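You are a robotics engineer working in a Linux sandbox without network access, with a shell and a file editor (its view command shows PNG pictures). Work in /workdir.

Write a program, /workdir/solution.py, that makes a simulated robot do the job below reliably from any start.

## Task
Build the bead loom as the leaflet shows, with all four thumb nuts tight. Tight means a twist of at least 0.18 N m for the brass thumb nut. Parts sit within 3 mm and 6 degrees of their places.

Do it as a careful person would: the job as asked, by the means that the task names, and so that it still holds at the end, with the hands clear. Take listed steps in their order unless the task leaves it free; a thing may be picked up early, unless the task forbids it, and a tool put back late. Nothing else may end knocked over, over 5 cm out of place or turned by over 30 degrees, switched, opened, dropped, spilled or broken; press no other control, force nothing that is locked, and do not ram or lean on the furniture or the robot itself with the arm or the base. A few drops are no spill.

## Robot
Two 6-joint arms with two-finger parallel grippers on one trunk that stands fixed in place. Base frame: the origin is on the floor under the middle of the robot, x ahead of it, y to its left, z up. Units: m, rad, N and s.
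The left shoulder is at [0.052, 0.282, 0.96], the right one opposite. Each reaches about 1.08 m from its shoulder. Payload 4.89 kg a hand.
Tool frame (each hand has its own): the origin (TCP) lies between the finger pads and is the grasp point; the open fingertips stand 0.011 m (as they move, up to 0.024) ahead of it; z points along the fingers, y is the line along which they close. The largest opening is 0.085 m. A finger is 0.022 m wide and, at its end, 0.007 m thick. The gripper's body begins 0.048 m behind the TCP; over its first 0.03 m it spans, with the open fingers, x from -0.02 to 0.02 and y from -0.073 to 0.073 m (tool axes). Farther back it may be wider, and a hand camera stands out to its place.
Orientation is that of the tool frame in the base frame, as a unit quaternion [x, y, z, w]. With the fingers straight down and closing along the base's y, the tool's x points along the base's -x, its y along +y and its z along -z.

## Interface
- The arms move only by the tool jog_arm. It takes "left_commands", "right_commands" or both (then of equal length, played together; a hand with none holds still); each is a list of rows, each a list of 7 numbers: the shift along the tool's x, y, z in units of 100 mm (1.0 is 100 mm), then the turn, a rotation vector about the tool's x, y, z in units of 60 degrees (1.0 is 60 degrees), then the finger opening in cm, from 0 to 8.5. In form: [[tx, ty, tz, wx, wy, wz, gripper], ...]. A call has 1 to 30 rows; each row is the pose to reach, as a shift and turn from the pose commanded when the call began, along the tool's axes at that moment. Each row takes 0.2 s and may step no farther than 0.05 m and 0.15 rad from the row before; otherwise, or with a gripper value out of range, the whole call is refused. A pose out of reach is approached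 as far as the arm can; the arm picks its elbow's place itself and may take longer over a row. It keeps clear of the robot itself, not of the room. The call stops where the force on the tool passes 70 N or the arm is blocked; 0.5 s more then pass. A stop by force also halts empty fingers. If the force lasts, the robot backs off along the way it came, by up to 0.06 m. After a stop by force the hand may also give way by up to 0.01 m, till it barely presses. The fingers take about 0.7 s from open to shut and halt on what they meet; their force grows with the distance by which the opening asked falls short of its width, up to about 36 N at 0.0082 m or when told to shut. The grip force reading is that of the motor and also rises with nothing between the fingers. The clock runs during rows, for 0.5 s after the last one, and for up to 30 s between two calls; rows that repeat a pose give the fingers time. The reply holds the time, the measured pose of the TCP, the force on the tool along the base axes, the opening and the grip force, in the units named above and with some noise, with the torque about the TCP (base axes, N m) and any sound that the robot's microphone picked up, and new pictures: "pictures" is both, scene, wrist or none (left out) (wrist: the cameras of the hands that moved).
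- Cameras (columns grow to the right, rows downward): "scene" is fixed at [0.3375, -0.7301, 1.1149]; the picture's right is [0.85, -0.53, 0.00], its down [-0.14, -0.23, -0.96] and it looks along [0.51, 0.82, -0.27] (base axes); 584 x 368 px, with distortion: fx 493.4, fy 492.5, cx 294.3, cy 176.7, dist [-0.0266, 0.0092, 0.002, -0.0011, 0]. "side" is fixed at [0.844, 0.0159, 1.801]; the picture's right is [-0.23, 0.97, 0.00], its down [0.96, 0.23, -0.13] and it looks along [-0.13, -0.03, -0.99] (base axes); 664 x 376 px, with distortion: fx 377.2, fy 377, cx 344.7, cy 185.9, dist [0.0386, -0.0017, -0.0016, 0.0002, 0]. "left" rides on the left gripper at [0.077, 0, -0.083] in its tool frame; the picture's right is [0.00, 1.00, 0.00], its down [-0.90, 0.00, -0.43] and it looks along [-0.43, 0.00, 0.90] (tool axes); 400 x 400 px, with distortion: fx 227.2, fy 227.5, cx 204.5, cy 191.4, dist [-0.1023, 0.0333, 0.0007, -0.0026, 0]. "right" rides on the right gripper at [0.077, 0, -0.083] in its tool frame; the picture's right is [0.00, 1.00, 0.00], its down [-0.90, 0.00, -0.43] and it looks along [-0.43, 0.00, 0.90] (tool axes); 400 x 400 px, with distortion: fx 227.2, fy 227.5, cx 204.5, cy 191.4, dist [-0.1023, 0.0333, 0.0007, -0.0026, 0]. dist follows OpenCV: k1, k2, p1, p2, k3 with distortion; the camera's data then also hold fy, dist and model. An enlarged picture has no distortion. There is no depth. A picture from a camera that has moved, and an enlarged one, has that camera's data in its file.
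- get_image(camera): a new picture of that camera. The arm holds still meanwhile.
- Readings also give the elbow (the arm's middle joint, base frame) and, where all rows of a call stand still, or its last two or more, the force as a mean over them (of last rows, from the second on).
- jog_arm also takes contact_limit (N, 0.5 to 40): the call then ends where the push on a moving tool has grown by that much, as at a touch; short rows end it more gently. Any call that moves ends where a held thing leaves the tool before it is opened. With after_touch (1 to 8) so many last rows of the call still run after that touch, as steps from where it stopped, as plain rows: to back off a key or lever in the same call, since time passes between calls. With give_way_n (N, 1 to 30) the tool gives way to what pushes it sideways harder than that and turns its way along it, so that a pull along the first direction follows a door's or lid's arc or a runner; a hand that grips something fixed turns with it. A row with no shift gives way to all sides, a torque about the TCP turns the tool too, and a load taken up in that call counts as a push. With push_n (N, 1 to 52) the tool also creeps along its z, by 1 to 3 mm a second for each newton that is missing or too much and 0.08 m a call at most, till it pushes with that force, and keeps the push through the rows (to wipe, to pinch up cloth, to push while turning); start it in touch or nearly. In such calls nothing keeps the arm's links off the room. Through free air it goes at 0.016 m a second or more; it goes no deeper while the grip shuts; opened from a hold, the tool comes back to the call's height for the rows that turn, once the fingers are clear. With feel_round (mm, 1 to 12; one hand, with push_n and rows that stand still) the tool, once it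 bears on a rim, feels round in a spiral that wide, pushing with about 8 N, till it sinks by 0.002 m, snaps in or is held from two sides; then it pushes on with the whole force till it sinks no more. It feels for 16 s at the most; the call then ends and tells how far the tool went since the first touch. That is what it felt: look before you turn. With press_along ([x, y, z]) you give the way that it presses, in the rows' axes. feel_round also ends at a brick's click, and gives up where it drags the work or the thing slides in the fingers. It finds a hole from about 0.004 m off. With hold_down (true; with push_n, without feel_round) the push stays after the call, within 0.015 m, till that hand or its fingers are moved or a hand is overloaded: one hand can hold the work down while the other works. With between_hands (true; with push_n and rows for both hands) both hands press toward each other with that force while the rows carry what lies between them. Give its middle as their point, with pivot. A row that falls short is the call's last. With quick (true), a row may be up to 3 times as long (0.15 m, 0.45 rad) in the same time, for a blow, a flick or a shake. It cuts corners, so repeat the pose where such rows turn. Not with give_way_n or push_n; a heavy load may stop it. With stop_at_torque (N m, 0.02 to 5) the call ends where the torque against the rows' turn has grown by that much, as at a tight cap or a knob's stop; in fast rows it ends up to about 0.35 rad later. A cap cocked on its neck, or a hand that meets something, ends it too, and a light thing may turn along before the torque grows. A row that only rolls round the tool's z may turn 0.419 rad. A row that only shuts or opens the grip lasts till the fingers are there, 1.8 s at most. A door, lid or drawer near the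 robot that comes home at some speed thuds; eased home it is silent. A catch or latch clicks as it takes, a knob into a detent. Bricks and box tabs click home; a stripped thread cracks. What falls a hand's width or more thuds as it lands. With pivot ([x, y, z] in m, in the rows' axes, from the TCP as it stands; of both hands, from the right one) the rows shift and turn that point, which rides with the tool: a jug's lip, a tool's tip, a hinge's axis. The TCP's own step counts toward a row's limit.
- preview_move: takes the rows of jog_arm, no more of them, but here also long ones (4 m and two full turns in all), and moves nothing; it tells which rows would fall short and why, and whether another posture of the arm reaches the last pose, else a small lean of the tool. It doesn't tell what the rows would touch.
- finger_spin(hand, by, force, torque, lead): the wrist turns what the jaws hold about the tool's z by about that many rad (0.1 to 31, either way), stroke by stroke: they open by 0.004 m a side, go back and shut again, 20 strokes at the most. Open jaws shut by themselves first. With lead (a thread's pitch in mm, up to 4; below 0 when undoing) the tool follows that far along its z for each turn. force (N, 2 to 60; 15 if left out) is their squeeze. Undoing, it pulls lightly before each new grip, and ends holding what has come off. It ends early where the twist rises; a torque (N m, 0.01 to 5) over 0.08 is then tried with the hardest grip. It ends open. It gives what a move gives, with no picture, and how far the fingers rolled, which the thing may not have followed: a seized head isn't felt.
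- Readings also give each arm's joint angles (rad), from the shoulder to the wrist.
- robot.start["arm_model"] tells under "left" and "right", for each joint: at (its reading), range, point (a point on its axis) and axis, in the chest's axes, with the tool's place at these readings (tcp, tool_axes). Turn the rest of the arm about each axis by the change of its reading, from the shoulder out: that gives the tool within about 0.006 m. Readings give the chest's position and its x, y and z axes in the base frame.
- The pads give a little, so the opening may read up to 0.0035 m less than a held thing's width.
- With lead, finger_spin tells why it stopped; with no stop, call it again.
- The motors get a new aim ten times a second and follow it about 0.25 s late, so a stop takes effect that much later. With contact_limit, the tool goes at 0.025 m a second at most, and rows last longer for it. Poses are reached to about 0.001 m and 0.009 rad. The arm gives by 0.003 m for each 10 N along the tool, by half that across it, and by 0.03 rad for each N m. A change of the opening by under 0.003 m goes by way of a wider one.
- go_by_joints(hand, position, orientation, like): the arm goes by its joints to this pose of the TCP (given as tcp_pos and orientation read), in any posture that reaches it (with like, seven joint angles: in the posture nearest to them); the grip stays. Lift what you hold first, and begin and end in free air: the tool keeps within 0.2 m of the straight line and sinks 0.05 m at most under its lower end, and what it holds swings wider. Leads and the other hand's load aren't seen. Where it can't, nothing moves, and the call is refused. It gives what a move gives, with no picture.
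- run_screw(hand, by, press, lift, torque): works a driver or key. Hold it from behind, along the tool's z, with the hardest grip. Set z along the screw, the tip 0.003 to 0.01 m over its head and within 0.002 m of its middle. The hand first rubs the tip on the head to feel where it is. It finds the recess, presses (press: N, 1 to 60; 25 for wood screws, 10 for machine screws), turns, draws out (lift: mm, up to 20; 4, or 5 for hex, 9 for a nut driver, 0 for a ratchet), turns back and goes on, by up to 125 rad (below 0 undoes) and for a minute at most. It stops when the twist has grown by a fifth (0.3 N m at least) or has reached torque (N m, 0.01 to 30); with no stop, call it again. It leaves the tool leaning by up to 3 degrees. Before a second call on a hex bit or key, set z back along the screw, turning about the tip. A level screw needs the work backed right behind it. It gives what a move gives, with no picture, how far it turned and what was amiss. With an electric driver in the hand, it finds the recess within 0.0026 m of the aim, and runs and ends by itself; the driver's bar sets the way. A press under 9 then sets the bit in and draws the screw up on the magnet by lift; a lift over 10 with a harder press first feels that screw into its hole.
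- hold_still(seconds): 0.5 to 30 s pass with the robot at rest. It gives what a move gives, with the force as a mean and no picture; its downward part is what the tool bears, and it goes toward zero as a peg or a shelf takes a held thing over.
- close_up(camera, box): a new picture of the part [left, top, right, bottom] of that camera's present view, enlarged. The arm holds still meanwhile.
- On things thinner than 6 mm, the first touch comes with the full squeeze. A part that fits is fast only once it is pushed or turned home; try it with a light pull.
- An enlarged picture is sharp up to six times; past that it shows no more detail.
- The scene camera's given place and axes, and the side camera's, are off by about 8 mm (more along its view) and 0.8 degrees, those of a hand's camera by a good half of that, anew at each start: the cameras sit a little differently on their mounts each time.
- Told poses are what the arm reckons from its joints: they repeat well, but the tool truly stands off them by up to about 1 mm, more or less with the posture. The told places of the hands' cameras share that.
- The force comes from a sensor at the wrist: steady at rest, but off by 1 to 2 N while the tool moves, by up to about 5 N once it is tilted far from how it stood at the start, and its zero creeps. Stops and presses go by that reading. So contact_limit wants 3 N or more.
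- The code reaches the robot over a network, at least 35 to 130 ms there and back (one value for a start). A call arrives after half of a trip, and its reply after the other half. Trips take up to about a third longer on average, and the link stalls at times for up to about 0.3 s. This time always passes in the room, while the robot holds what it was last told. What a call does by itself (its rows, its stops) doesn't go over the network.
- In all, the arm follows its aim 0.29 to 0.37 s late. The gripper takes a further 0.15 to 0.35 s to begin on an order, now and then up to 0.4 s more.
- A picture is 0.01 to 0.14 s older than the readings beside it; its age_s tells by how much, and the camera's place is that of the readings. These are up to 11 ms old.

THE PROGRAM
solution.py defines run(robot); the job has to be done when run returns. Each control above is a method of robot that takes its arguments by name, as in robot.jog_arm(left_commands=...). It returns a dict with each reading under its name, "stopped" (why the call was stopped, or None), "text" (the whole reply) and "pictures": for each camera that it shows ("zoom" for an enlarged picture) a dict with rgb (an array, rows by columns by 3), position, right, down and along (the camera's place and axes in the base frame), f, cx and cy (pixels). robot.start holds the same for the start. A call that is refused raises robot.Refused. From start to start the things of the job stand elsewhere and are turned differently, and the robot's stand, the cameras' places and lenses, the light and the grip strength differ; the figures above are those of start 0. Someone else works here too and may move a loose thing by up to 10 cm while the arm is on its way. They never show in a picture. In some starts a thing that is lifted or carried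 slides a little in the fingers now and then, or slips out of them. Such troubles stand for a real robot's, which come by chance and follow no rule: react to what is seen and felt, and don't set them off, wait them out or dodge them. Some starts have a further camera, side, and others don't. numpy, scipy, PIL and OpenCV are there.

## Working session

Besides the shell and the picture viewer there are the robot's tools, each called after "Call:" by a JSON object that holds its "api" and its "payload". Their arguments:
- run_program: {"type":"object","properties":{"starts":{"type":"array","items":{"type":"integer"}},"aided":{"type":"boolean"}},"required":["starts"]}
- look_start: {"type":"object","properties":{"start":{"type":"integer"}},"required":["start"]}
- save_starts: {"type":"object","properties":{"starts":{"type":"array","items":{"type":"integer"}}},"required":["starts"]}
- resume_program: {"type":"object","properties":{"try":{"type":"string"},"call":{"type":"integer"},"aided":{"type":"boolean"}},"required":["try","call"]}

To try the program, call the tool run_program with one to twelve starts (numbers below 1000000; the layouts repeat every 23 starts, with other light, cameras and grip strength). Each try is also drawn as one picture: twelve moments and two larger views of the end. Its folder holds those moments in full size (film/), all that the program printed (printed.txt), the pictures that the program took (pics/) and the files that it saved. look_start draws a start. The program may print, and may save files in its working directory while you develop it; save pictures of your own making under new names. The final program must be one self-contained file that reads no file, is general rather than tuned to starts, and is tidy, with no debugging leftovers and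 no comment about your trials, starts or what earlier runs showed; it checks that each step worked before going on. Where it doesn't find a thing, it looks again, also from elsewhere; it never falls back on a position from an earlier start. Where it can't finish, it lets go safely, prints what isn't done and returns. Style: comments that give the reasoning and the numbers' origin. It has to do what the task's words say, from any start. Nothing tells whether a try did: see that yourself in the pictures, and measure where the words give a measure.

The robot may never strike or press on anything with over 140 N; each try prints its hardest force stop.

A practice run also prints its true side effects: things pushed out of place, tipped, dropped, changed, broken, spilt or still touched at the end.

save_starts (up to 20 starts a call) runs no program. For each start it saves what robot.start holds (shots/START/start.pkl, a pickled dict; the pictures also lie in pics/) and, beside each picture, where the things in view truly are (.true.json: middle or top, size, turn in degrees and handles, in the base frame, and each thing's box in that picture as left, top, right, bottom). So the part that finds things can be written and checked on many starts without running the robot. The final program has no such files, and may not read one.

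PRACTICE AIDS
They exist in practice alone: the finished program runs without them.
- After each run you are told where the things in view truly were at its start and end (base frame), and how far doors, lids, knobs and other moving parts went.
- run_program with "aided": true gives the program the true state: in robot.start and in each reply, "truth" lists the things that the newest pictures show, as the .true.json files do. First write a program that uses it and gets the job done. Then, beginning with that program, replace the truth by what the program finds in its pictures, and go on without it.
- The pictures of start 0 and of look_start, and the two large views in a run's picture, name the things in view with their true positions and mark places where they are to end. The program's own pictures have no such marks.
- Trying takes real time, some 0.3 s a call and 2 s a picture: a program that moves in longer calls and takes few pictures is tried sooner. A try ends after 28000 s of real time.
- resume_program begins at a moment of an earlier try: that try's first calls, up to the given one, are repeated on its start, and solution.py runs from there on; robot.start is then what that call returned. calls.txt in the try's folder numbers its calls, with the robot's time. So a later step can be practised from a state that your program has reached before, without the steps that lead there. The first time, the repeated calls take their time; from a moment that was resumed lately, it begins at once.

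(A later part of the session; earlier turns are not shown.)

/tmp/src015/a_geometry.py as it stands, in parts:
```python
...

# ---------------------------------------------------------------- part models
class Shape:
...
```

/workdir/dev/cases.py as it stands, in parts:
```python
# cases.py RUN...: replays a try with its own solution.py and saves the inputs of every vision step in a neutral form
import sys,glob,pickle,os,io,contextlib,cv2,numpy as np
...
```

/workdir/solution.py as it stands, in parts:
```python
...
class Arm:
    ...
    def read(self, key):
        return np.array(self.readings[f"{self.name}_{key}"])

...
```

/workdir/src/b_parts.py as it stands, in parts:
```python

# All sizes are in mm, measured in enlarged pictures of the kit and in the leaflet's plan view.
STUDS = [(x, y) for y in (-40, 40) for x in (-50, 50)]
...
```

```bash
cd /workdir; python3 - <<'E'
s=open('solution.py').read()
a=s.index('# ---------------------------------------------------------------- part models')
b=s.index('# All sizes are in mm')
seg=s[a:b].rstrip('\n')+'\n'
open('src/a_geometry.py','a').write('\n\n'+seg)
E
cat src/a_geometry.py src/b_parts.py
```

```text
import copy
import itertools
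from collections import namedtuple
from functools import cached_property, lru_cache

import cv2
import numpy as np
from scipy.optimize import linprog
from scipy.spatial import cKDTree
from scipy.spatial.transform import Rotation

MM = 1e-3
X, Y, Z = np.eye(3)


# ---------------------------------------------------------------- rigid poses
def turn(vector):
    return Rotation.from_rotvec(vector).as_matrix()


def turn_vector(matrix):
    return Rotation.from_matrix(matrix[:3, :3]).as_rotvec()


def pose(position=(0, 0, 0), axes=np.eye(3)):
    result = np.eye(4)
    result[:3, :3], result[:3, 3] = axes, position
    return result


def shift(x=0.0, y=0.0, z=0.0):
    return pose((x, y, z))


def at_height(frame, z):
    return shift(z=z - frame[2, 3]) @ frame


def spin(axis, angle):
    return pose(axes=turn(np.asarray(axis) * angle))


def inverse(frame):
    return pose(-frame[:3, :3].T @ frame[:3, 3], frame[:3, :3].T)


def apply(frame, points):
    return np.asarray(points) @ frame[:3, :3].T + frame[:3, 3]


def unit(vector):
    return vector / np.maximum(np.linalg.norm(vector, axis=-1, keepdims=True), 1e-12)


def angle_between(a, b):
    return float(np.arccos(np.clip(unit(a) @ unit(b), -1, 1)))


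def heading(vector):
    return float(np.arctan2(vector[1], vector[0]))


def turn_between(a, b):
    """The shortest turn that takes direction a to direction b."""
    return turn(unit(np.cross(a, b)) * angle_between(a, b))


def gap(frame, other):
    """Distance and angle between two poses."""
    step = inverse(frame) @ other
    return np.linalg.norm(step[:3, 3]), np.linalg.norm(turn_vector(step))


def box_distance(points, boxes):
    """Distance of each point from the nearest of some (low, high) boxes; below 0 inside."""
    outside = np.maximum(boxes[:, 0] - points[:, None], points[:, None] - boxes[:, 1])
    distance = np.linalg.norm(np.maximum(outside, 0), axis=2) + np.minimum(outside.max(axis=2), 0)
    return distance.min(axis=1)


def first_hit(starts, ends, boxes):
    """The share of each line from start to end that is free before it meets one of the boxes."""
    way = ends - starts
    way = np.where(np.abs(way) < 1e-9, 1e-9, way)[:, None]
    a, b = (boxes[:, 0] - starts[:, None]) / way, (boxes[:, 1] - starts[:, None]) / way
    enter, leave = np.maximum(np.minimum(a, b).max(axis=2), 0), np.maximum(a, b).min(axis=2)
    return np.where(enter < leave, enter, 1).min(axis=1, initial=1)


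# ---------------------------------------------------------------- part models
class Shape:
    """A part as solid boxes (for sight and clearance) and as edges (for fitting to pictures).

    It is described in mm, x along its length and z up, and kept in m.
    """

    def __init__(self, name, material, spacing):
        self.name, self.material, self.spacing = name, material, spacing
        self.solids, self.cores, self.rows, self.rods = [], [], [], []

    def steps(self, length, least=2):
        count = max(least, int(round(length / self.spacing)))
        return (np.arange(count) + 0.5) / count

    def edge(self, a, b, normal, other_normal):
        a, b = np.array(a, float), np.array(b, float)
        for t in self.steps(np.linalg.norm(b - a)):
            self.rows.append([(a + t * (b - a)) * MM, unit(b - a), normal, other_normal])

    def circle(self, centre, axis, radius, hole=False):
        first = unit(np.cross(axis, Y))
        second = np.cross(axis, first)
        for angle in 2 * np.pi * self.steps(2 * np.pi * radius, least=12):
            out = np.cos(angle) * first + np.sin(angle) * second
            self.rows.append([(centre + radius * out) * MM, np.cross(axis, out), axis, axis if hole else out])

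    def solid(self, low, high):
        self.solids.append(np.array([low, high]) * MM)
        self.cores.append((np.array([low, high]) + [[0.8], [-0.8]]) * MM)

    def outline(self, low, high, bottom=True):
        for along, first, second in ((0, 1, 2), (1, 0, 2), (2, 0, 1)):
            for i, j in itertools.product((0, 1), repeat=2):
                if second == 2 and j == 0 and not bottom:
                    continue
                a, b = np.array(low, float), np.array(high, float)
                a[first] = b[first] = (low, high)[i][first]
                a[second] = b[second] = (low, high)[j][second]
                self.edge(a, b, (2 * i - 1) * np.eye(3)[first], (2 * j - 1) * np.eye(3)[second])

    def block(self, low, high, bottom=True):
        self.solid(low, high)
        self.outline(low, high, bottom)

    def rod(self, centre, axis, radius, length):
        centre, half = np.array(centre, float), axis * length / 2
        across = (1 - np.abs(axis)) * radius
        self.solids.append(np.array([centre - half - across, centre + half + across]) * MM)
        self.cores.append(np.array([centre - 0.97 * half - 0.7 * across, centre + 0.97 * half + 0.7 * across]) * MM)
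        for t in self.steps(length):
            self.rods.append([(centre + (2 * t - 1) * half) * MM, axis, radius * MM * np.ones(3)])

    def add(self, other, frame, edges=True):
        """Take in another shape, placed with its axes along ours."""
        self.solids += list(np.sort(apply(frame, other.solids), axis=1))
        self.cores += list(np.sort(apply(frame, other.cores), axis=1))
        if edges:
            self.rows += [[apply(frame, row[0]), *row[1:] @ frame[:3, :3].T] for row in other.rows]
            self.rods += [[apply(frame, centre), frame[:3, :3] @ axis, radius] for centre, axis, radius in other.rods]

    def finish(self):
        self.solids, self.cores = np.array(self.solids), np.array(self.cores)
        self.rows, self.rods = np.array(self.rows, float), np.array(self.rods, float).reshape(-1, 3, 3)
        self.low, self.high = self.solids[:, 0].min(axis=0), self.solids[:, 1].max(axis=0)
        self.corners = np.array(list(itertools.product(*zip(self.low, self.high))))
        return self

    @cached_property
    def skin(self):
        """Points on the surface, at most 6 mm apart."""
        faces = []
        for low, high in self.solids:
            ticks = [np.linspace(a, b, int(np.ceil((b - a) / (6 * MM))) + 1) for a, b in zip(low, high)]
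            grid = np.stack(np.meshgrid(*ticks), axis=-1).reshape(-1, 3)
            faces.append(grid[((grid == low) | (grid == high)).any(axis=1)])
        return np.concatenate(faces)

    def edges_from(self, eye):
        """Points, tangents and outward normals of the edges that face an eye, in the part's frame.

        The normal is zero for an edge that is not on the outline.
        """
        points, tangents, first, second = self.rows.transpose(1, 0, 2)
        sight = unit(eye - points)
        a, b = (first * sight).sum(axis=1), (second * sight).sum(axis=1)
        rim = (np.minimum(a, b) < 0.03)[:, None]
        outward = unit(np.cross(tangents, sight)) * rim
        outward *= np.sign((outward * (first + second)).sum(axis=1))[:, None]
        found = [np.stack([points, tangents, outward])[:, np.maximum(a, b) > 0.08]]
        if len(self.rods):
            centres, axes, radii = self.rods.transpose(1, 0, 2)
            sight = eye - centres
            sight -= axes * (sight * axes).sum(axis=1, keepdims=True)
            sine = np.minimum(radii / np.linalg.norm(sight, axis=1, keepdims=True), 1)
            for sign in (1, -1):
                out = unit(sight) * sine + sign * np.cross(axes, unit(sight)) * np.sqrt(1 - sine ** 2)
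                found.append(np.stack([centres + radii * out, axes, out])[:, sine[:, 0] < 0.5])
        return np.concatenate(found, axis=1)


# All sizes are in mm, measured in enlarged pictures of the kit and in the leaflet's plan view.
STUDS = [(x, y) for y in (-40, 40) for x in (-50, 50)]
PLATE, STUD_TOP, SIDE_HEIGHT, RAIL_HEIGHT, NUT_HEIGHT = 17, 83.2, 50, 9, 14
ROLLER_NOTCH, COIL_NOTCH = (112, 30), (80, 10)  # distance from the middle, depth
PIN_RADIUS = 4


def make_board():
    shape = Shape("board", "felt", 12)
    shape.solid((-165, -360, -10), (165, 360, 0))
    for sign in (-1, 1):  # the felt's border within the wooden frame
        shape.edge((157 * sign, -351.7, -0.7), (157 * sign, 351.7, -0.7), Z, Z)
        shape.edge((-157, 351.7 * sign, -0.7), (157, 351.7 * sign, -0.7), Z, Z)
    return shape.finish()


def make_racks():
    """What is fixed on the board: battens for the rails, pegs for the sides and cradles for the bars."""
    shape = Shape("racks", "wood", 6)
    for sign in (-1, 1):
        shape.solid((90 * sign - 4, -261, 0), (90 * sign + 4, -169, 7.5))
        for y in (190, 245):
            shape.solid((50 * sign - 3, y - 3, 0), (50 * sign + 3, y + 3, 7))
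        for x, y in itertools.product((-60, 75), (-306, 309)):
            shape.solid((x + 40 * sign - 4, y - 10, 0), (x + 40 * sign + 4, y + 10, 17))
    return shape.finish()


def make_slab(name, low, high):
    shape = Shape(name, "table", 6)
    shape.solid(low, high)
    return shape.finish()


def make_base():
    shape = Shape("base", "wood", 6)
    shape.block((-139.2, -56.4, 3), (139.2, 56.4, PLATE - 1.2))  # to the middle of its rounded edges
    for sign in (-1, 1):
        shape.block((60 * sign - 3.4, -25.6, PLATE), (60 * sign + 3.4, 25.6, PLATE + 6), bottom=False)
    for x, y in STUDS:
        shape.rod((x, y, (PLATE + STUD_TOP - 1.5) / 2), Z, 2.9, STUD_TOP - 1.5 - PLATE)
        shape.circle(np.array([x, y, STUD_TOP]), Z, 1.8, hole=True)
    return shape.finish()


def make_dish():
    shape = Shape("dish", "teal", 5)
    shape.outline((-55, -28, -9), (55, 28, 9))
    shape.solid((-55, -28, -9), (55, 28, -6))
    for sign in (-1, 1):
        shape.solid((-55, 26.75 * sign - 1.25, -9), (55, 26.75 * sign + 1.25, 9))
        shape.solid((53.75 * sign - 1.25, -28, -9), (53.75 * sign + 1.25, 28, 9))
        shape.edge((-52.5, 25.5 * sign, 9), (52.5, 25.5 * sign, 9), Z, Z)
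        shape.edge((52.5 * sign, -25.5, 9), (52.5 * sign, 25.5, 9), Z, Z)
    return shape.finish()


def make_side():
    shape = Shape("side", "dark", 5)
    top = SIDE_HEIGHT / 2
    half = [(0, top)]
    for middle, depth in (COIL_NOTCH, ROLLER_NOTCH):
        half += [(middle - 6.2, top), (middle - 5, top - 1.2), (middle - 5, top - depth),
                 (middle + 5, top - depth), (middle + 5, top - 1.2), (middle + 6.2, top)]
    half += [(130, top), (130, -top)]
    profile = np.array([(-x, z) for x, z in half[:0:-1]] + half[1:], float)
    corners = np.insert(profile, 1, 0, axis=1)
    ways = unit(np.roll(corners, -1, axis=0) - corners)
    normals = np.cross(ways, Y)
    for i, corner in enumerate(corners):
        following = corners[(i + 1) % len(corners)]
        if np.linalg.norm(following - corner) > 4:
            for sign in (-1, 1):
                shape.edge(corner + 8 * sign * Y, following + 8 * sign * Y, normals[i], sign * Y)
        if ways[i] @ normals[i - 1] < 0:
            shape.edge(corner - 8 * Y, corner + 8 * Y, normals[i - 1], normals[i])
    for sign in (-1, 1):
        for a, b, depth in ((0, 75, 0), (75, 85, COIL_NOTCH[1]), (85, 107, 0), (107, 117, ROLLER_NOTCH[1]),
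                            (117, 130, 0)):
            shape.solid((min(a * sign, b * sign), -8, -top), (max(a * sign, b * sign), 8, top - depth))
        for face in (-1, 1):
            shape.circle(np.array([50 * sign, 0, face * top]), face * Z, 3.5, hole=True)
    return shape.finish()


def make_rail():
    shape = Shape("rail", "wood", 5)
    shape.block((-130, -8, -RAIL_HEIGHT / 2), (130, 8, RAIL_HEIGHT / 2))
    for sign, face in itertools.product((-1, 1), repeat=2):
        shape.circle(np.array([50 * sign, 0, face * RAIL_HEIGHT / 2]), face * Z, 3.5, hole=True)
    return shape.finish()


def make_bar(name, material, radius):
    shape = Shape(name, material, 3)
    shape.rod((0, 0, 0), X, radius, 59.4)
    for sign in (-1, 1):
        shape.rod((39.5 * sign, 0, 0), X, PIN_RADIUS, 19.6)
        shape.circle(29.7 * sign * X, sign * X, radius)
        shape.circle(48.8 * sign * X, sign * X, PIN_RADIUS)  # where the chamfer begins
    return shape.finish()


def make_nut():
    shape = Shape("nut", "brass", 3)
    shape.rod((0, 0, 2), Z, 12.8, 10)  # the knurled wheel
    shape.rod((0, 0, -5), Z, 7, 4)  # the boss under it
    shape.circle(6.6 * Z, Z, 12.5)
    shape.circle(-2.6 * Z, -Z, 12.5)
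    for face in (-1, 1):
        shape.circle(face * NUT_HEIGHT / 2 * Z, face * Z, 3.4, hole=True)
    return shape.finish()


BOARD, BASE, DISH, SIDE, RAIL, NUT = make_board(), make_base(), make_dish(), make_side(), make_rail(), make_nut()
ROLLER, COIL = make_bar("roller", "wood", 10.8), make_bar("coil bar", "steel", 6.1)
RACKS = make_racks()
TABLE = make_slab("table", (-300, -700, -60), (500, 700, -10))
LEAFLET = make_slab("leaflet", (0, -300, 0), (60, 300, 400))


# Where a part belongs on the base, and how far above that it can first touch the loom on its way in.
Place = namedtuple("Place", "shape frame entry")


def make_places():
    """The places in the leaflet's order: dish, sides, rollers, coil bars, cap rails, nuts."""
    top, across = PLATE + SIDE_HEIGHT, spin(Z, np.pi / 2)

    def place(shape, x, y, z, entry):
        return Place(shape, shift(x * MM, y * MM, z * MM) @ (across if shape in (ROLLER, COIL) else np.eye(4)), entry * MM)

    places = [place(DISH, 0, 0, PLATE + 9, 7)]
    places += [place(SIDE, 0, y, PLATE + SIDE_HEIGHT / 2, STUD_TOP - PLATE) for y in (-40, 40)]
    for shape, (x, depth) in ((ROLLER, ROLLER_NOTCH), (COIL, COIL_NOTCH)):
        entry = depth - PIN_RADIUS + shape.high[2] / MM
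        places += [place(shape, x * sign, 0, top - depth + PIN_RADIUS, entry) for sign in (-1, 1)]
    places += [place(RAIL, 0, y, top + RAIL_HEIGHT / 2, STUD_TOP - top) for y in (-40, 40)]
    top += RAIL_HEIGHT
    return places + [place(NUT, x, y, top + NUT_HEIGHT / 2, STUD_TOP - top) for x, y in STUDS]


PLACES = make_places()


@lru_cache(maxsize=None)
def make_loom(filled):
    """The base with the parts in these places. The dish and the bars have play, so they lend it no edges."""
    loom = Shape("loom", "wood", 6)
    loom.add(BASE, np.eye(4))
    for shape, frame, _ in (PLACES[index] for index in filled):
        loom.add(shape, frame, edges=shape not in (DISH, ROLLER, COIL))
    return loom.finish()


def fingertip(opening):
    """How far the fingertips stand ahead of the TCP: they swing on 57 mm links, 11 to 24 mm."""
    return 11 * MM + 53 * MM * (np.sqrt(1 - (opening / (114.3 * MM) - 0.087) ** 2) - 0.755)


def make_pads(opening):
    """The light grey flanks of the two finger pads, which the hand camera always has before it."""
    shape = Shape("pads", "black", 2)
    gap, tip = opening / 2 / MM, fingertip(opening) / MM
    for sign in (-1, 1):
        inner, outer = sign * (gap + 1.4), sign * (gap + 6.6)
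        shape.edge((11, inner, tip - 37), (11, inner, tip - 3), X, -sign * Y)
        shape.edge((11, outer, tip - 37), (11, outer, tip - 14), X, sign * Y)
        shape.edge((11, inner + sign, tip - 37.5), (11, outer - sign, tip - 37.5), X, -Z)
        shape.solid((-11, min(inner, outer), tip - 37.5), (10, max(inner, outer), tip))
    return shape.finish()


@lru_cache(maxsize=None)
def make_hand(millimetres):
    """The gripper at this opening, with its camera, as boxes that enclose it in the tool frame."""
    shape = Shape("hand", "black", 6)
    gap, tip = millimetres / 2, fingertip(millimetres * MM) / MM
    shape.solid((-38, -45, -150), (38, 45, -70))
    shape.solid((-20, -73, -110), (20, 73, -56))
    shape.solids.append(np.array([(55, -25, -112), (100, 25, -70)]) * MM)  # the camera hides nothing from itself
    for x, inner, outer, back, front in ((11, gap, gap + 7, tip - 38, tip),  # pad
                                         (9, gap, gap + 14, tip - 38, tip - 10),  # its backing
                                         (14, gap + 2, gap + 22, tip - 70, tip - 36),  # finger
                                         (20, gap + 8, min(gap + 45, 73), -70, tip - 54)):  # knuckle
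        shape.solid((-x, inner, back), (x, outer, front))
        shape.solid((-x, -outer, back), (x, -inner, front))
    return shape.finish()
```

```bash
cd /workdir; cat src/c_vision.py src/d_search.py
```

```text
# ---------------------------------------------------------------- pictures
# Mean and spread of each material's colour, measured against the felt in the same picture, which
# cancels exposure and colour cast: redness ln(R/G), yellowness -ln(B/G) - 1.3 redness, ln brightness.
MATERIALS = {
    "felt": ((0.0, 0.0, -0.1), (0.06, 0.05, 0.4)),
    "teal": ((-0.5, 0.9, 0.0), (0.25, 0.35, 0.5)),
    "brass": ((0.36, 0.52, 0.3), (0.09, 0.14, 0.55)),
    "dark": ((0.35, -0.1, -0.35), (0.1, 0.055, 0.55)),
    "wood": ((0.36, 0.06, 0.5), (0.035, 0.03, 0.27)),
    "table": ((0.295, 0.105, 0.4), (0.025, 0.03, 0.4)),
    "steel": ((0.16, 0.02, 0.4), (0.04, 0.04, 0.35)),
    "black": ((0.17, 0.03, -1.2), (0.07, 0.07, 0.4)),
}


class Thing:
    """A shape at a pose; `support` is the share of its visible edges that the last fit found in the pictures."""

    def __init__(self, shape, frame, support=0.0):
        self.shape, self.frame, self.support = shape, frame, support

    @property
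    def position(self):
        return self.frame[:3, 3]

    def distance(self, points):
        return box_distance(apply(inverse(self.frame), points), self.shape.solids)

    def top(self, points):
        """Height of the thing's top at each point of a plan; 0 beside it."""
        feet, back = points * [1, 1, 0], inverse(self.frame)
        return 1 - first_hit(apply(back, feet + Z), apply(back, feet), self.shape.solids)

    def room(self, obstacles, enough=0.02):
        """The least distance to any of the obstacles, up to `enough`; below 0 where they overlap."""
        least = enough
        for other in obstacles:
            frame, low, high = inverse(other.frame) @ self.frame, other.shape.low - least, other.shape.high + least
            corners = apply(frame, self.shape.corners)
            if (corners.min(axis=0) > high).any() or (corners.max(axis=0) < low).any():
                continue
            points = apply(frame, self.shape.skin)
            near = ((points > low) & (points < high)).all(axis=1)
            if near.any():
                least = min(least, box_distance(points[near], other.shape.solids).min())
            if least < 0:
                break
        return least


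class Camera:
    """What is learnt of a camera: the correction of its told pose, and the colour that felt has in it."""

    def __init__(self):
        self.frame, self.felt = np.eye(4), None

    def learn_felt(self, views):
        blueness = np.concatenate([view.blueness for view in views])
        colours = np.concatenate([view.colours for view in views])
        self.felt = np.median(colours[blueness > np.percentile(blueness, 95) - 0.12], axis=0)


class View:
    def __init__(self, picture, camera=None, hands=()):
        self.rgb = np.ascontiguousarray(picture["rgb"])
        self.image = self.rgb.astype(np.float32)
        axes = np.column_stack([picture[k] for k in ("right", "down", "along")])
        self.told = pose(picture["position"], Rotation.from_matrix(axes).as_matrix())
        self.focal = np.array([picture["f"], picture.get("fy", picture["f"])], float)
        self.centre = np.array([picture["cx"], picture["cy"]], float)
        self.dist = np.array(picture.get("dist", np.zeros(5)), float)
        self.size = np.array(self.rgb.shape[1::-1])
        self.camera, self.hands = camera or Camera(), list(hands)

    @property
    def frame(self):
        return self.told @ self.camera.frame

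    @property
    def eye(self):
        return self.frame[:3, 3]

    @cached_property
    def colours(self):
        red, green, blue = np.log(cv2.GaussianBlur(self.image, (0, 0), 0.8) + 4).transpose(2, 0, 1)
        return np.stack([red - green, green - blue - 1.3 * (red - green), (red + green + blue) / 3], axis=-1)

    @cached_property
    def blueness(self):
        """About 0.5 higher on felt than on wood, and 0.2 higher than on grey, teal or the arms' light blue."""
        return -self.colours[..., 0] - self.colours[..., 1]

    @cached_property
    def materials(self):
        """For each material, how likely each pixel is to show it."""
        colours = self.colours - self.camera.felt
        felt = np.abs(colours[..., :2]).sum(axis=2) < 0.1
        if felt.mean() > 0.01:
            colours[..., 2] -= np.median(colours[felt, 2])
        odds = {name: np.exp(-0.5 * (((colours - np.float32(mean)) / np.float32(spread)) ** 2).sum(axis=2))
                / np.float32(np.prod(spread) ** 0.5) for name, (mean, spread) in MATERIALS.items()}
        total = sum(odds.values()) + 0.02
        return {name: value / total for name, value in odds.items()}

    def project(self, points):
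        local = apply(inverse(self.frame), points)
        depth = np.maximum(local[..., 2], 1e-3)
        x, y = np.clip(local[..., 0] / depth, -3, 3), np.clip(local[..., 1] / depth, -3, 3)
        k1, k2, p1, p2, k3 = self.dist
        r2 = x * x + y * y
        radial = 1 + r2 * (k1 + r2 * (k2 + r2 * k3))
        bent = np.stack([x * radial + 2 * p1 * x * y + p2 * (r2 + 2 * x * x),
                         y * radial + p1 * (r2 + 2 * y * y) + 2 * p2 * x * y], axis=-1)
        return bent * self.focal + self.centre

    def sample(self, image, pixels):
        return cv2.remap(image, pixels.astype(np.float32), None, cv2.INTER_LINEAR)

    def shows(self, points, things):
        """Whether points lie in the picture and are hidden by none of the things."""
        pixels = self.project(points)
        seen = ((pixels > 3) & (pixels < self.size - 4)).all(axis=1)
        for thing in things:
            if seen.any():
                back = inverse(thing.frame)
                seen[seen] = first_hit(apply(back, points[seen]), apply(back, self.eye), thing.shape.cores) == 1
        return seen

    def uncovered(self, things):
        """A picture that is 0 on the hands and on these things and 1 elsewhere."""
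        mask = np.ones(self.rgb.shape[:2], np.float32)
        for thing in (*self.hands, *things):
            for box in thing.shape.solids:
                corners = apply(thing.frame, list(itertools.product(*box.T)))
                if apply(inverse(self.frame), corners)[:, 2].min() > 0:
                    cv2.fillConvexPoly(mask, cv2.convexHull(np.int32(np.round(self.project(corners)))), 0)
        return mask


class Edges:
    """The visible edge points of a thing in one view, and the picture's edges within `reach` across each of them."""

    def __init__(self, view, thing, blockers, reach):
        self.view, self.thing = view, thing
        self.reach = max(reach * view.focal[0] / np.linalg.norm(view.eye - thing.position), 1.5)  # in pixels
        edges = thing.shape.edges_from(apply(inverse(thing.frame), view.eye))
        self.points, tangents, outward = edges[:, view.shows(apply(thing.frame, edges[0]), blockers)]
        self.lengthwise = np.abs(tangents[:, 0]) > 0.99
        if len(self.points):
            probes = self.points + MM * np.array([0 * tangents, tangents, outward])
            self.pixels, ahead, beside = view.project(apply(thing.frame, probes))
            along = unit(ahead - self.pixels)
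            self.across = along[:, ::-1] * [-1, 1]
            self.scan(along, np.sign(((beside - self.pixels) * self.across).sum(axis=1)))

    def scan(self, along, outside):
        """Find, every half pixel across the model's edges, whether there is an edge, how clear, and just where."""
        view, material = self.view, self.thing.shape.material
        offsets = np.arange(-np.ceil(self.reach) - 1.5, np.ceil(self.reach) + 1.6, 0.5)
        line = self.pixels[:, None] + offsets[:, None] * self.across[:, None]
        profile = np.mean([view.sample(view.image, line + t * along[:, None]) for t in (-1.2, 0, 1.2)], axis=0)
        light = (profile / 255) ** 1.8  # the lens blurs light, not the gamma-coded grey values
        size = np.linalg.norm(light[:, 3:] - light[:, :-3], axis=2)
        left, middle, right = size[:, :-2], size[:, 1:-1], size[:, 2:]
        # Shadows and wood grain change the brightness alone, so a change of hue counts for more.
        ratio = np.log(profile[:, 4:-1] + 12) - np.log(profile[:, 1:-4] + 12)
        shade = ratio.mean(axis=2, keepdims=True)
        self.strength = np.sqrt(shade[..., 0] ** 2 + 4 * ((ratio - shade) ** 2).sum(axis=2))
        self.strength *= (middle >= left) & (middle > right)
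        self.appeal = np.sqrt(np.minimum(self.strength, 0.6))
        if material in ("teal", "brass", "steel"):  # where the part's own colour ends, or else the felt begins
            share = view.sample(-view.materials["felt"] if material == "steel" else view.materials[material], line)
            self.appeal *= 1 + 3 * np.maximum((share[:, :-5] - share[:, 5:]) * outside[:, None], 0)
        self.offsets = (offsets[5:] + offsets[:-5]) / 2
        self.exact = self.offsets + 0.25 * np.clip((left - right) / np.minimum(left - 2 * middle + right, -1e-9), -1, 1)

    def motion(self):
        """How far the points have moved across their edges since the scan, in pixels, and the derivatives
        of that by six motions of the thing and six of the camera."""
        view, world = self.view, apply(self.thing.frame, self.points)
        probes = view.project(world + 1e-4 * np.array([0 * X, X, Y, Z])[:, None])
        slope = ((probes[1:] - probes[0]) * self.across).sum(axis=2).T / 1e-4
        local = -slope @ view.frame[:3, :3]
        derivatives = np.hstack([slope, np.cross(world - self.thing.position, slope),
                                 local, np.cross(apply(inverse(view.frame), world), local)])
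        return ((probes[0] - self.pixels) * self.across).sum(axis=1), derivatives

    def votes(self, motions):
        """For each of many motions of the thing, how well its edges then lie on the picture's."""
        nearness = np.exp(-0.5 * ((self.offsets[:, None] - self.offsets) / max(0.7, self.reach / 10)) ** 2)
        table = np.pad(np.float32((self.appeal[:, None] * nearness).max(axis=2)), ((0, 0), (1, 1)))
        columns = np.rint(2 * (self.motion()[1][:, :6] @ motions.T - self.offsets[0]) + 1).astype(int)
        return np.take_along_axis(table, np.clip(columns, 0, table.shape[1] - 1), axis=1).sum(axis=0)

    @cached_property
    def matches(self):
        """Offset and strength of the likeliest edge for each point."""
        best = (self.appeal * np.exp(-0.5 * (self.offsets / (0.8 * self.reach)) ** 2)).argmax(axis=1)
        return self.exact[np.arange(len(best)), best], self.strength[np.arange(len(best)), best]


SAMPLES = np.random.default_rng(0).uniform(-1, 1, (1500, 6)) * np.linspace(0, 1, 1500)[:, None] ** 0.2


def fit(thing, views, freedom, reaches, others=(), pads=None):
    """Move a thing until its model edges lie on the pictures' edges.

    `freedom` is the spread allowed about the starting pose: three shifts and three turns, along the base axes
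    or as a 6 x 6 matrix whose columns are the free motions. Parts have many parallel edges close together,
    so a vote among motions up to the first of the `reaches` (mm) comes first; robust Gauss-Newton steps follow
    for the others. Given `pads`, a view and the finger pads in it, the views' camera is corrected too.
    """
    def scan(reach):
        found = [Edges(view, thing, [thing, *view.hands, *others], reach * MM) for view in views]
        return [edges for edges in found if len(edges.points)]

    def move(step):
        thing.frame = pose(thing.position + step[:3], turn(step[3:6]) @ thing.frame[:3, :3])

    camera, basis = views[0].camera, np.diag([0] * 6 + [5 * MM] * 3 + [0.01] * 3) * bool(pads)
    basis[:6, :6] = freedom = np.diag(freedom) if np.ndim(freedom) == 1 else freedom
    sway = np.linalg.norm(freedom[:3], axis=0) + np.linalg.norm(freedom[3:], axis=0) * thing.shape.high[0]
    motions = SAMPLES * np.minimum(2, reaches[0] * MM / (sway + 1e-9)) @ freedom.T
    move(motions[np.argmax(sum(edges.votes(motions) for edges in scan(1.4 * reaches[0])))])
    moved = np.zeros(12)
    for reach in reaches[1:]:
        found = scan(reach) + (4 * [Edges(*pads, [], 0.7 * MM)] if pads else [])
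        for _ in range(3):
            normal, gradient, hits, count = np.eye(12), -moved.copy(), np.zeros(2), np.zeros(2)
            for edges in found:
                (offsets, strength), (done, derivatives) = edges.matches, edges.motion()
                derivatives[:, :6] *= edges.thing is thing
                miss, jacobian = (offsets - done) / edges.reach, derivatives @ basis / edges.reach
                weight = 4 * np.clip((strength - 0.04) / 0.3, 0, 1) / (1 + (miss / 0.3) ** 2) ** 2
                normal += jacobian.T @ (jacobian * weight[:, None])
                gradient += jacobian.T @ (miss * weight)
                if edges.thing is thing:
                    hits += np.bincount(edges.lengthwise, (strength > 0.08) & (np.abs(miss) < 0.67), 2)
                    count += np.bincount(edges.lengthwise, minlength=2)
            step = np.linalg.solve(normal, gradient)
            moved += step
            step = basis @ step
            move(step)
            camera.frame = camera.frame @ pose(step[6:9], turn(step[9:]))
            # Long edges match wherever the part is along its length, so the others must agree by themselves.
            overall = hits.sum() / max(count.sum(), 20)
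            thing.support = min(overall, (hits[0] + 8 * overall) / (count[0] + 8))
            thing.dbg = (overall, hits[0] / max(count[0], 1), count[0])


def find_pads(view, pads):
    """Shift a hand camera's mount until the pads' flanks lie on two light stripes in its picture."""
    light = np.ascontiguousarray(view.colours[..., 2])
    points, _, _, outward = pads.shape.rows.transpose(1, 0, 2)
    pairs = apply(inverse(view.told) @ pads.frame, np.stack([points - 1.2 * MM * outward, points + MM * outward]))
    shifts = np.array(list(itertools.product(range(-14, 15), repeat=3))) * MM
    inside, outside = (view.sample(light, view.project(apply(view.frame, row - shifts[:, None]))) for row in pairs)
    # The flank is evenly lit and about half as light again as the black rubber and plastic beside it.
    score = np.clip(inside - outside, -0.1, 0.35).mean(axis=1) - 0.5 * inside.std(axis=1)
    view.camera.frame = pose(shifts[score.argmax()])


# ---------------------------------------------------------------- finding things
class Plan:
    """A plan view: a grid about the origin of a level frame, filled in from pictures."""

    def __init__(self, frame, half_size, cell):
        self.frame, self.cell = frame, cell
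        x, y = np.meshgrid(*(np.arange(-half, half + cell / 2, cell) for half in half_size))
        self.points = apply(frame, np.stack([x, y, 0 * x], axis=-1))

    def gather(self, views, pictures, masks, height):
        """The mean of what the pictures show this high above each cell."""
        total, count = 0, 0
        for view, picture, mask in zip(views, pictures, masks):
            pixels = view.project(self.points + np.multiply.outer(height, Z))
            total, count = total + view.sample(picture * mask, pixels), count + view.sample(mask, pixels)
        return total / np.maximum(count, 1)

    def rectangles(self, image, size, halo, count, allowed=1):
        """Scores and frames of the rectangles that best fill with the image and have none around them."""
        half = np.array(size) / 2
        ticks = np.arange(-(reach := int(np.hypot(*(half + halo)) / self.cell)), reach + 1) * self.cell
        offsets = np.stack([*np.meshgrid(ticks, ticks), np.zeros((len(ticks),) * 2)], axis=-1)
        yaws = np.linspace(0, np.pi, 4 * int(0.4 * half[0] / self.cell) if size[0] > size[1] else 1, False)
        scores = []
        for yaw in yaws:
            outside = (np.abs(offsets @ turn(yaw * Z))[..., :2] - half).max(axis=2)
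            inner, ring = np.clip(0.5 - outside / self.cell, 0, 1), (outside > self.cell / 2) & (outside < halo)
            kernel = np.float32(inner / inner.sum() - ring / ring.sum())
            scores.append(cv2.filter2D(image, -1, kernel, borderType=cv2.BORDER_REPLICATE))
        score, best = np.max(scores, axis=0) * allowed, np.argmax(scores, axis=0)
        found = []
        for _ in range(count):
            cell = np.unravel_index(score.argmax(), score.shape)
            frame = pose(self.points[cell], self.frame[:3, :3] @ turn(yaws[best[cell]] * Z))
            found.append((score[cell], frame))
            score[(np.abs(apply(inverse(frame), self.points)[..., :2]) < half + halo).all(axis=2)] = 0
        return found


def find_board(views, heights):
    """The board, with its x pointing away from the robot, from the patch of felt; None if there is none."""
    plan, masks = Plan(shift(x=0.6), (0.7, 1.1), 0.01), [view.uncovered([]) for view in views]
    felt = [np.clip((view.blueness - np.percentile(view.blueness, 20) - 0.3) / 0.15, 0, 1) for view in views]
    options = []
    for height in heights:
        (score, frame), = plan.rectangles(plan.gather(views, felt, masks, height), (0.703, 0.314), 0.04, 1)
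        options.append((score, shift(z=height) @ frame @ spin(Z, np.pi / 2)))
    score, frame = max(options, key=lambda option: option[0])
    board = Thing(BOARD, frame if frame[:2, 0] @ frame[:2, 3] > 0 else frame @ spin(Z, np.pi))
    board.support = score
    return board if score > 0.15 else None


# How a part can lie: its roll about its length, the outline and the height of its top, and the height of
# its origin (mm; for rails and bars between lying in the rack and lying on the felt).
STANCES = {
    BASE: [(0, (280, 114), PLATE, 0)],
    SIDE: [(0, (260, 16), 48, 25), (np.pi / 2, (260, 50), 16, 8)],
    DISH: [(0, (110, 56), 12, 9)],
    RAIL: [(0, (260, 16), 14, 9)],
    ROLLER: [(0, (92, 17), 17, 14)],
    COIL: [(0, (60, 13), 17, 14)],
    NUT: [(0, (23, 23), 11, 7)],
}
RACKED = {RAIL: 12 * MM, ROLLER: 16 * MM, COIL: 16 * MM}  # height of the middle when in the rack
FREE = np.array([8 * MM, 8 * MM, 8 * MM, 0.2, 0.2, 0.1])
LEVEL = FREE * [1, 1, 0, 0, 0, 1]
LEANS = {NUT: (0.35, 0.7, 1.05), DISH: (0.2,)}  # tilts to try for what may lean on the board's edge


def tidy_axes(shape, axes):
    """Of the orientations that look alike, the one with z most nearly up and, for a nut, x level."""
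    if shape in (ROLLER, COIL):
        across = unit(np.cross(Z, axes[:, 0]))
        return np.column_stack([axes[:, 0], across, np.cross(axes[:, 0], across)])
    if shape in (RAIL, NUT) and axes[2, 2] < 0:
        axes = axes @ turn(np.pi * X)
    if shape is NUT and axes[2, 2] < 0.9999:
        across = unit(np.cross(Z, axes[:, 2]))
        return np.column_stack([across, np.cross(axes[:, 2], across), axes[:, 2]])
    return axes


def levelled(axes):
    """The nearest orientation in which a part lies on one of its long faces."""
    return turn_between(max((*axes.T[1:], *-axes.T[1:]), key=lambda axis: axis[2]), Z) @ axes


class Bench:
    """The board and what is fixed about it."""

    def __init__(self, frame):
        self.frame = frame
        self.board, self.racks, self.table = (Thing(shape, frame) for shape in (BOARD, RACKS, TABLE))
        self.leaflet = Thing(LEAFLET, frame @ shift(0.18, 0, TABLE.high[2]) @ spin(Y, np.radians(30)))
        self.fixed = [self.board, self.racks, self.table, self.leaflet]

    def ground(self, points):
        """Height of what lies under points: the felt, or the table 10 mm lower."""
        inside = (np.abs(apply(inverse(self.frame), points)[..., :2]) < BOARD.high[:2]).all(axis=-1)
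        return self.frame[2, 3] + np.where(inside, 0.0, TABLE.high[2])

    def on_table(self, points):
        """The table ends 45 mm before the board and 215 mm beside it; the leaflet stands 20 mm behind it."""
        x, y, _ = np.moveaxis(apply(inverse(self.frame), points), -1, 0)
        return (x > -0.21) & ((x < 0.175) | (np.abs(y) > 0.3)) & (np.abs(y) < 0.54)

    def rest(self, shape, frame):
        """The frame raised or lowered until the part stands on the felt, the table or its rack."""
        skin = apply(frame, shape.skin)
        lowest = skin[skin[:, 2] < skin[:, 2].min() + MM].mean(axis=0)
        frame = shift(z=self.ground(lowest) - skin[:, 2].min() + max(shape.low[2], 0)) @ frame
        if shape in RACKED and self.racks.distance(apply(frame, shape.skin)).min() < -MM:
            frame[2, 3] = self.frame[2, 3] + RACKED[shape]
        return frame

    def refine(self, thing, views, others):
        """The best fit near a guess: resting level, unless a tilted or raised pose suits the pictures better."""
        shape = thing.shape
        probes = apply(thing.frame, np.outer((-0.7, 0, 0.7), shape.high[0] * X))
        views = [view for view in views if view.shows(probes, []).any()]
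        if not views:
            return Thing(shape, thing.frame)

        def attempt(frame, freedom, reaches):
            trial = Thing(shape, frame)
            fit(trial, views, freedom, reaches, [self.board, *others])
            return Thing(shape, pose(trial.position, tidy_axes(shape, trial.frame[:3, :3])), trial.support)

        def rested(trial, freedom):
            """Slide it along the line of sight, which a single picture fixes least, to its resting height."""
            sight = unit(np.mean([unit(view.eye - trial.position) for view in views], axis=0))
            rise = self.rest(shape, trial.frame)[2, 3] - trial.position[2]
            return attempt(pose(sight * rise / sight[2]) @ trial.frame, freedom, (2, 1.2, 0.8))

        level = levelled(thing.frame[:3, :3]) if shape is not NUT else self.frame[:3, :3]
        best = flat = rested(attempt(self.rest(shape, pose(thing.position, level)), LEVEL, (7, 2)), LEVEL)
        ground = self.ground(apply(flat.frame, shape.corners + 3 * MM * np.sign(shape.corners)))
        if np.ptp(ground) == 0 and flat.room([self.racks, *others]) > 3 * MM:
            return flat  # it has nothing to lean on
        if flat.room([self.board]) < -1.5 * MM:
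            flat.support *= 0.7  # there is no room for it to lie flat beside the board
        starts = [thing.frame]
        for angle, way in itertools.product(LEANS.get(shape, ()) if flat.support < 0.75 else (), (X, Y, -X, -Y)):
            axes = tidy_axes(shape, turn(angle * self.frame[:3, :3] @ way) @ flat.frame[:3, :3])
            starts.append(self.rest(shape, pose(flat.position, axes)))
        for frame in starts:
            trial = attempt(frame, FREE, (3, 3, 2, 1, 0.8))
            slope = np.linalg.norm(turn_vector(trial.frame[:3, :3] @ levelled(trial.frame[:3, :3]).T))
            raised = trial.position[2] - self.rest(shape, trial.frame)[2, 3]
            if slope > (0.17 if shape is NUT else 0.08) and raised < 6 * MM:
                trial = rested(trial, FREE * [1, 1, 0.03, 1, 1, 1])
            elif raised < 6 * MM:
                continue
            if trial.support > max(best.support, flat.support + 0.06):
                best = trial
        return best

    def search(self, shape, count, views, others):
        """Up to `count` parts of one shape, besides the other things, on the board or the table round it."""
        plan = Plan(self.frame, (0.3, 0.56), 3 * MM)
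        x, y, _ = apply(inverse(self.frame), plan.points).transpose(2, 0, 1)
        allowed = self.on_table(plan.points)
        border = np.abs(np.maximum(np.abs(x) - 0.161, np.abs(y) - 0.356)) < 6 * MM  # the board's wooden frame
        pictures = [view.materials[shape.material] for view in views]
        masks = [view.uncovered(others) for view in views]
        floor, guesses = self.ground(plan.points) - self.frame[2, 3], []
        for roll, size, top, height in STANCES[shape]:
            image = plan.gather(views, pictures, masks, floor + top * MM) * ~(border & (shape.material == "wood"))
            for score, frame in plan.rectangles(image, np.array(size) * MM, 12 * MM, count + 2, allowed):
                frame[2, 3] = self.ground(frame[:3, 3]) + height * MM
                guesses += [(score, Thing(shape, frame @ spin(X, angle))) for angle in sorted({roll, -roll})]
        rated = []
        for score, guess in guesses:
            if score > 0.2:
                thing = self.refine(guess, views, others)
                rated.append((thing.support * np.sqrt(score * stands_out(thing, views, others)), thing))
        found = []
        for rating, thing in sorted(rated, key=lambda pair: -pair[0]):
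            skin = apply(thing.frame, shape.skin)
            if rating > 0.2 and all((other.distance(skin) < MM).mean() < 0.1 for other in others + found):
                found.append(thing)
        return found[:count]


def stands_out(thing, views, others):
    """By how much the part's material is likelier just inside its outline than just outside."""
    values = [np.zeros((2, 5))]
    for view in views:
        points, _, outward = thing.shape.edges_from(apply(inverse(thing.frame), view.eye))
        world = apply(thing.frame, points)
        seen = outward.any(axis=1) & view.shows(world, [thing, *view.hands, *others])
        if seen.any():
            step = outward[seen] @ thing.frame[:3, :3].T
            pixels = view.project(np.stack([world[seen] - 3 * MM * step, world[seen] + 4 * MM * step]))
            materials = ("steel", "wood") if thing.shape is COIL else (thing.shape.material,)
            values.append(view.sample(sum(view.materials[name] for name in materials), pixels))
    return max(0.0, np.hstack(values).mean(axis=1) @ (1, -0.5))
```

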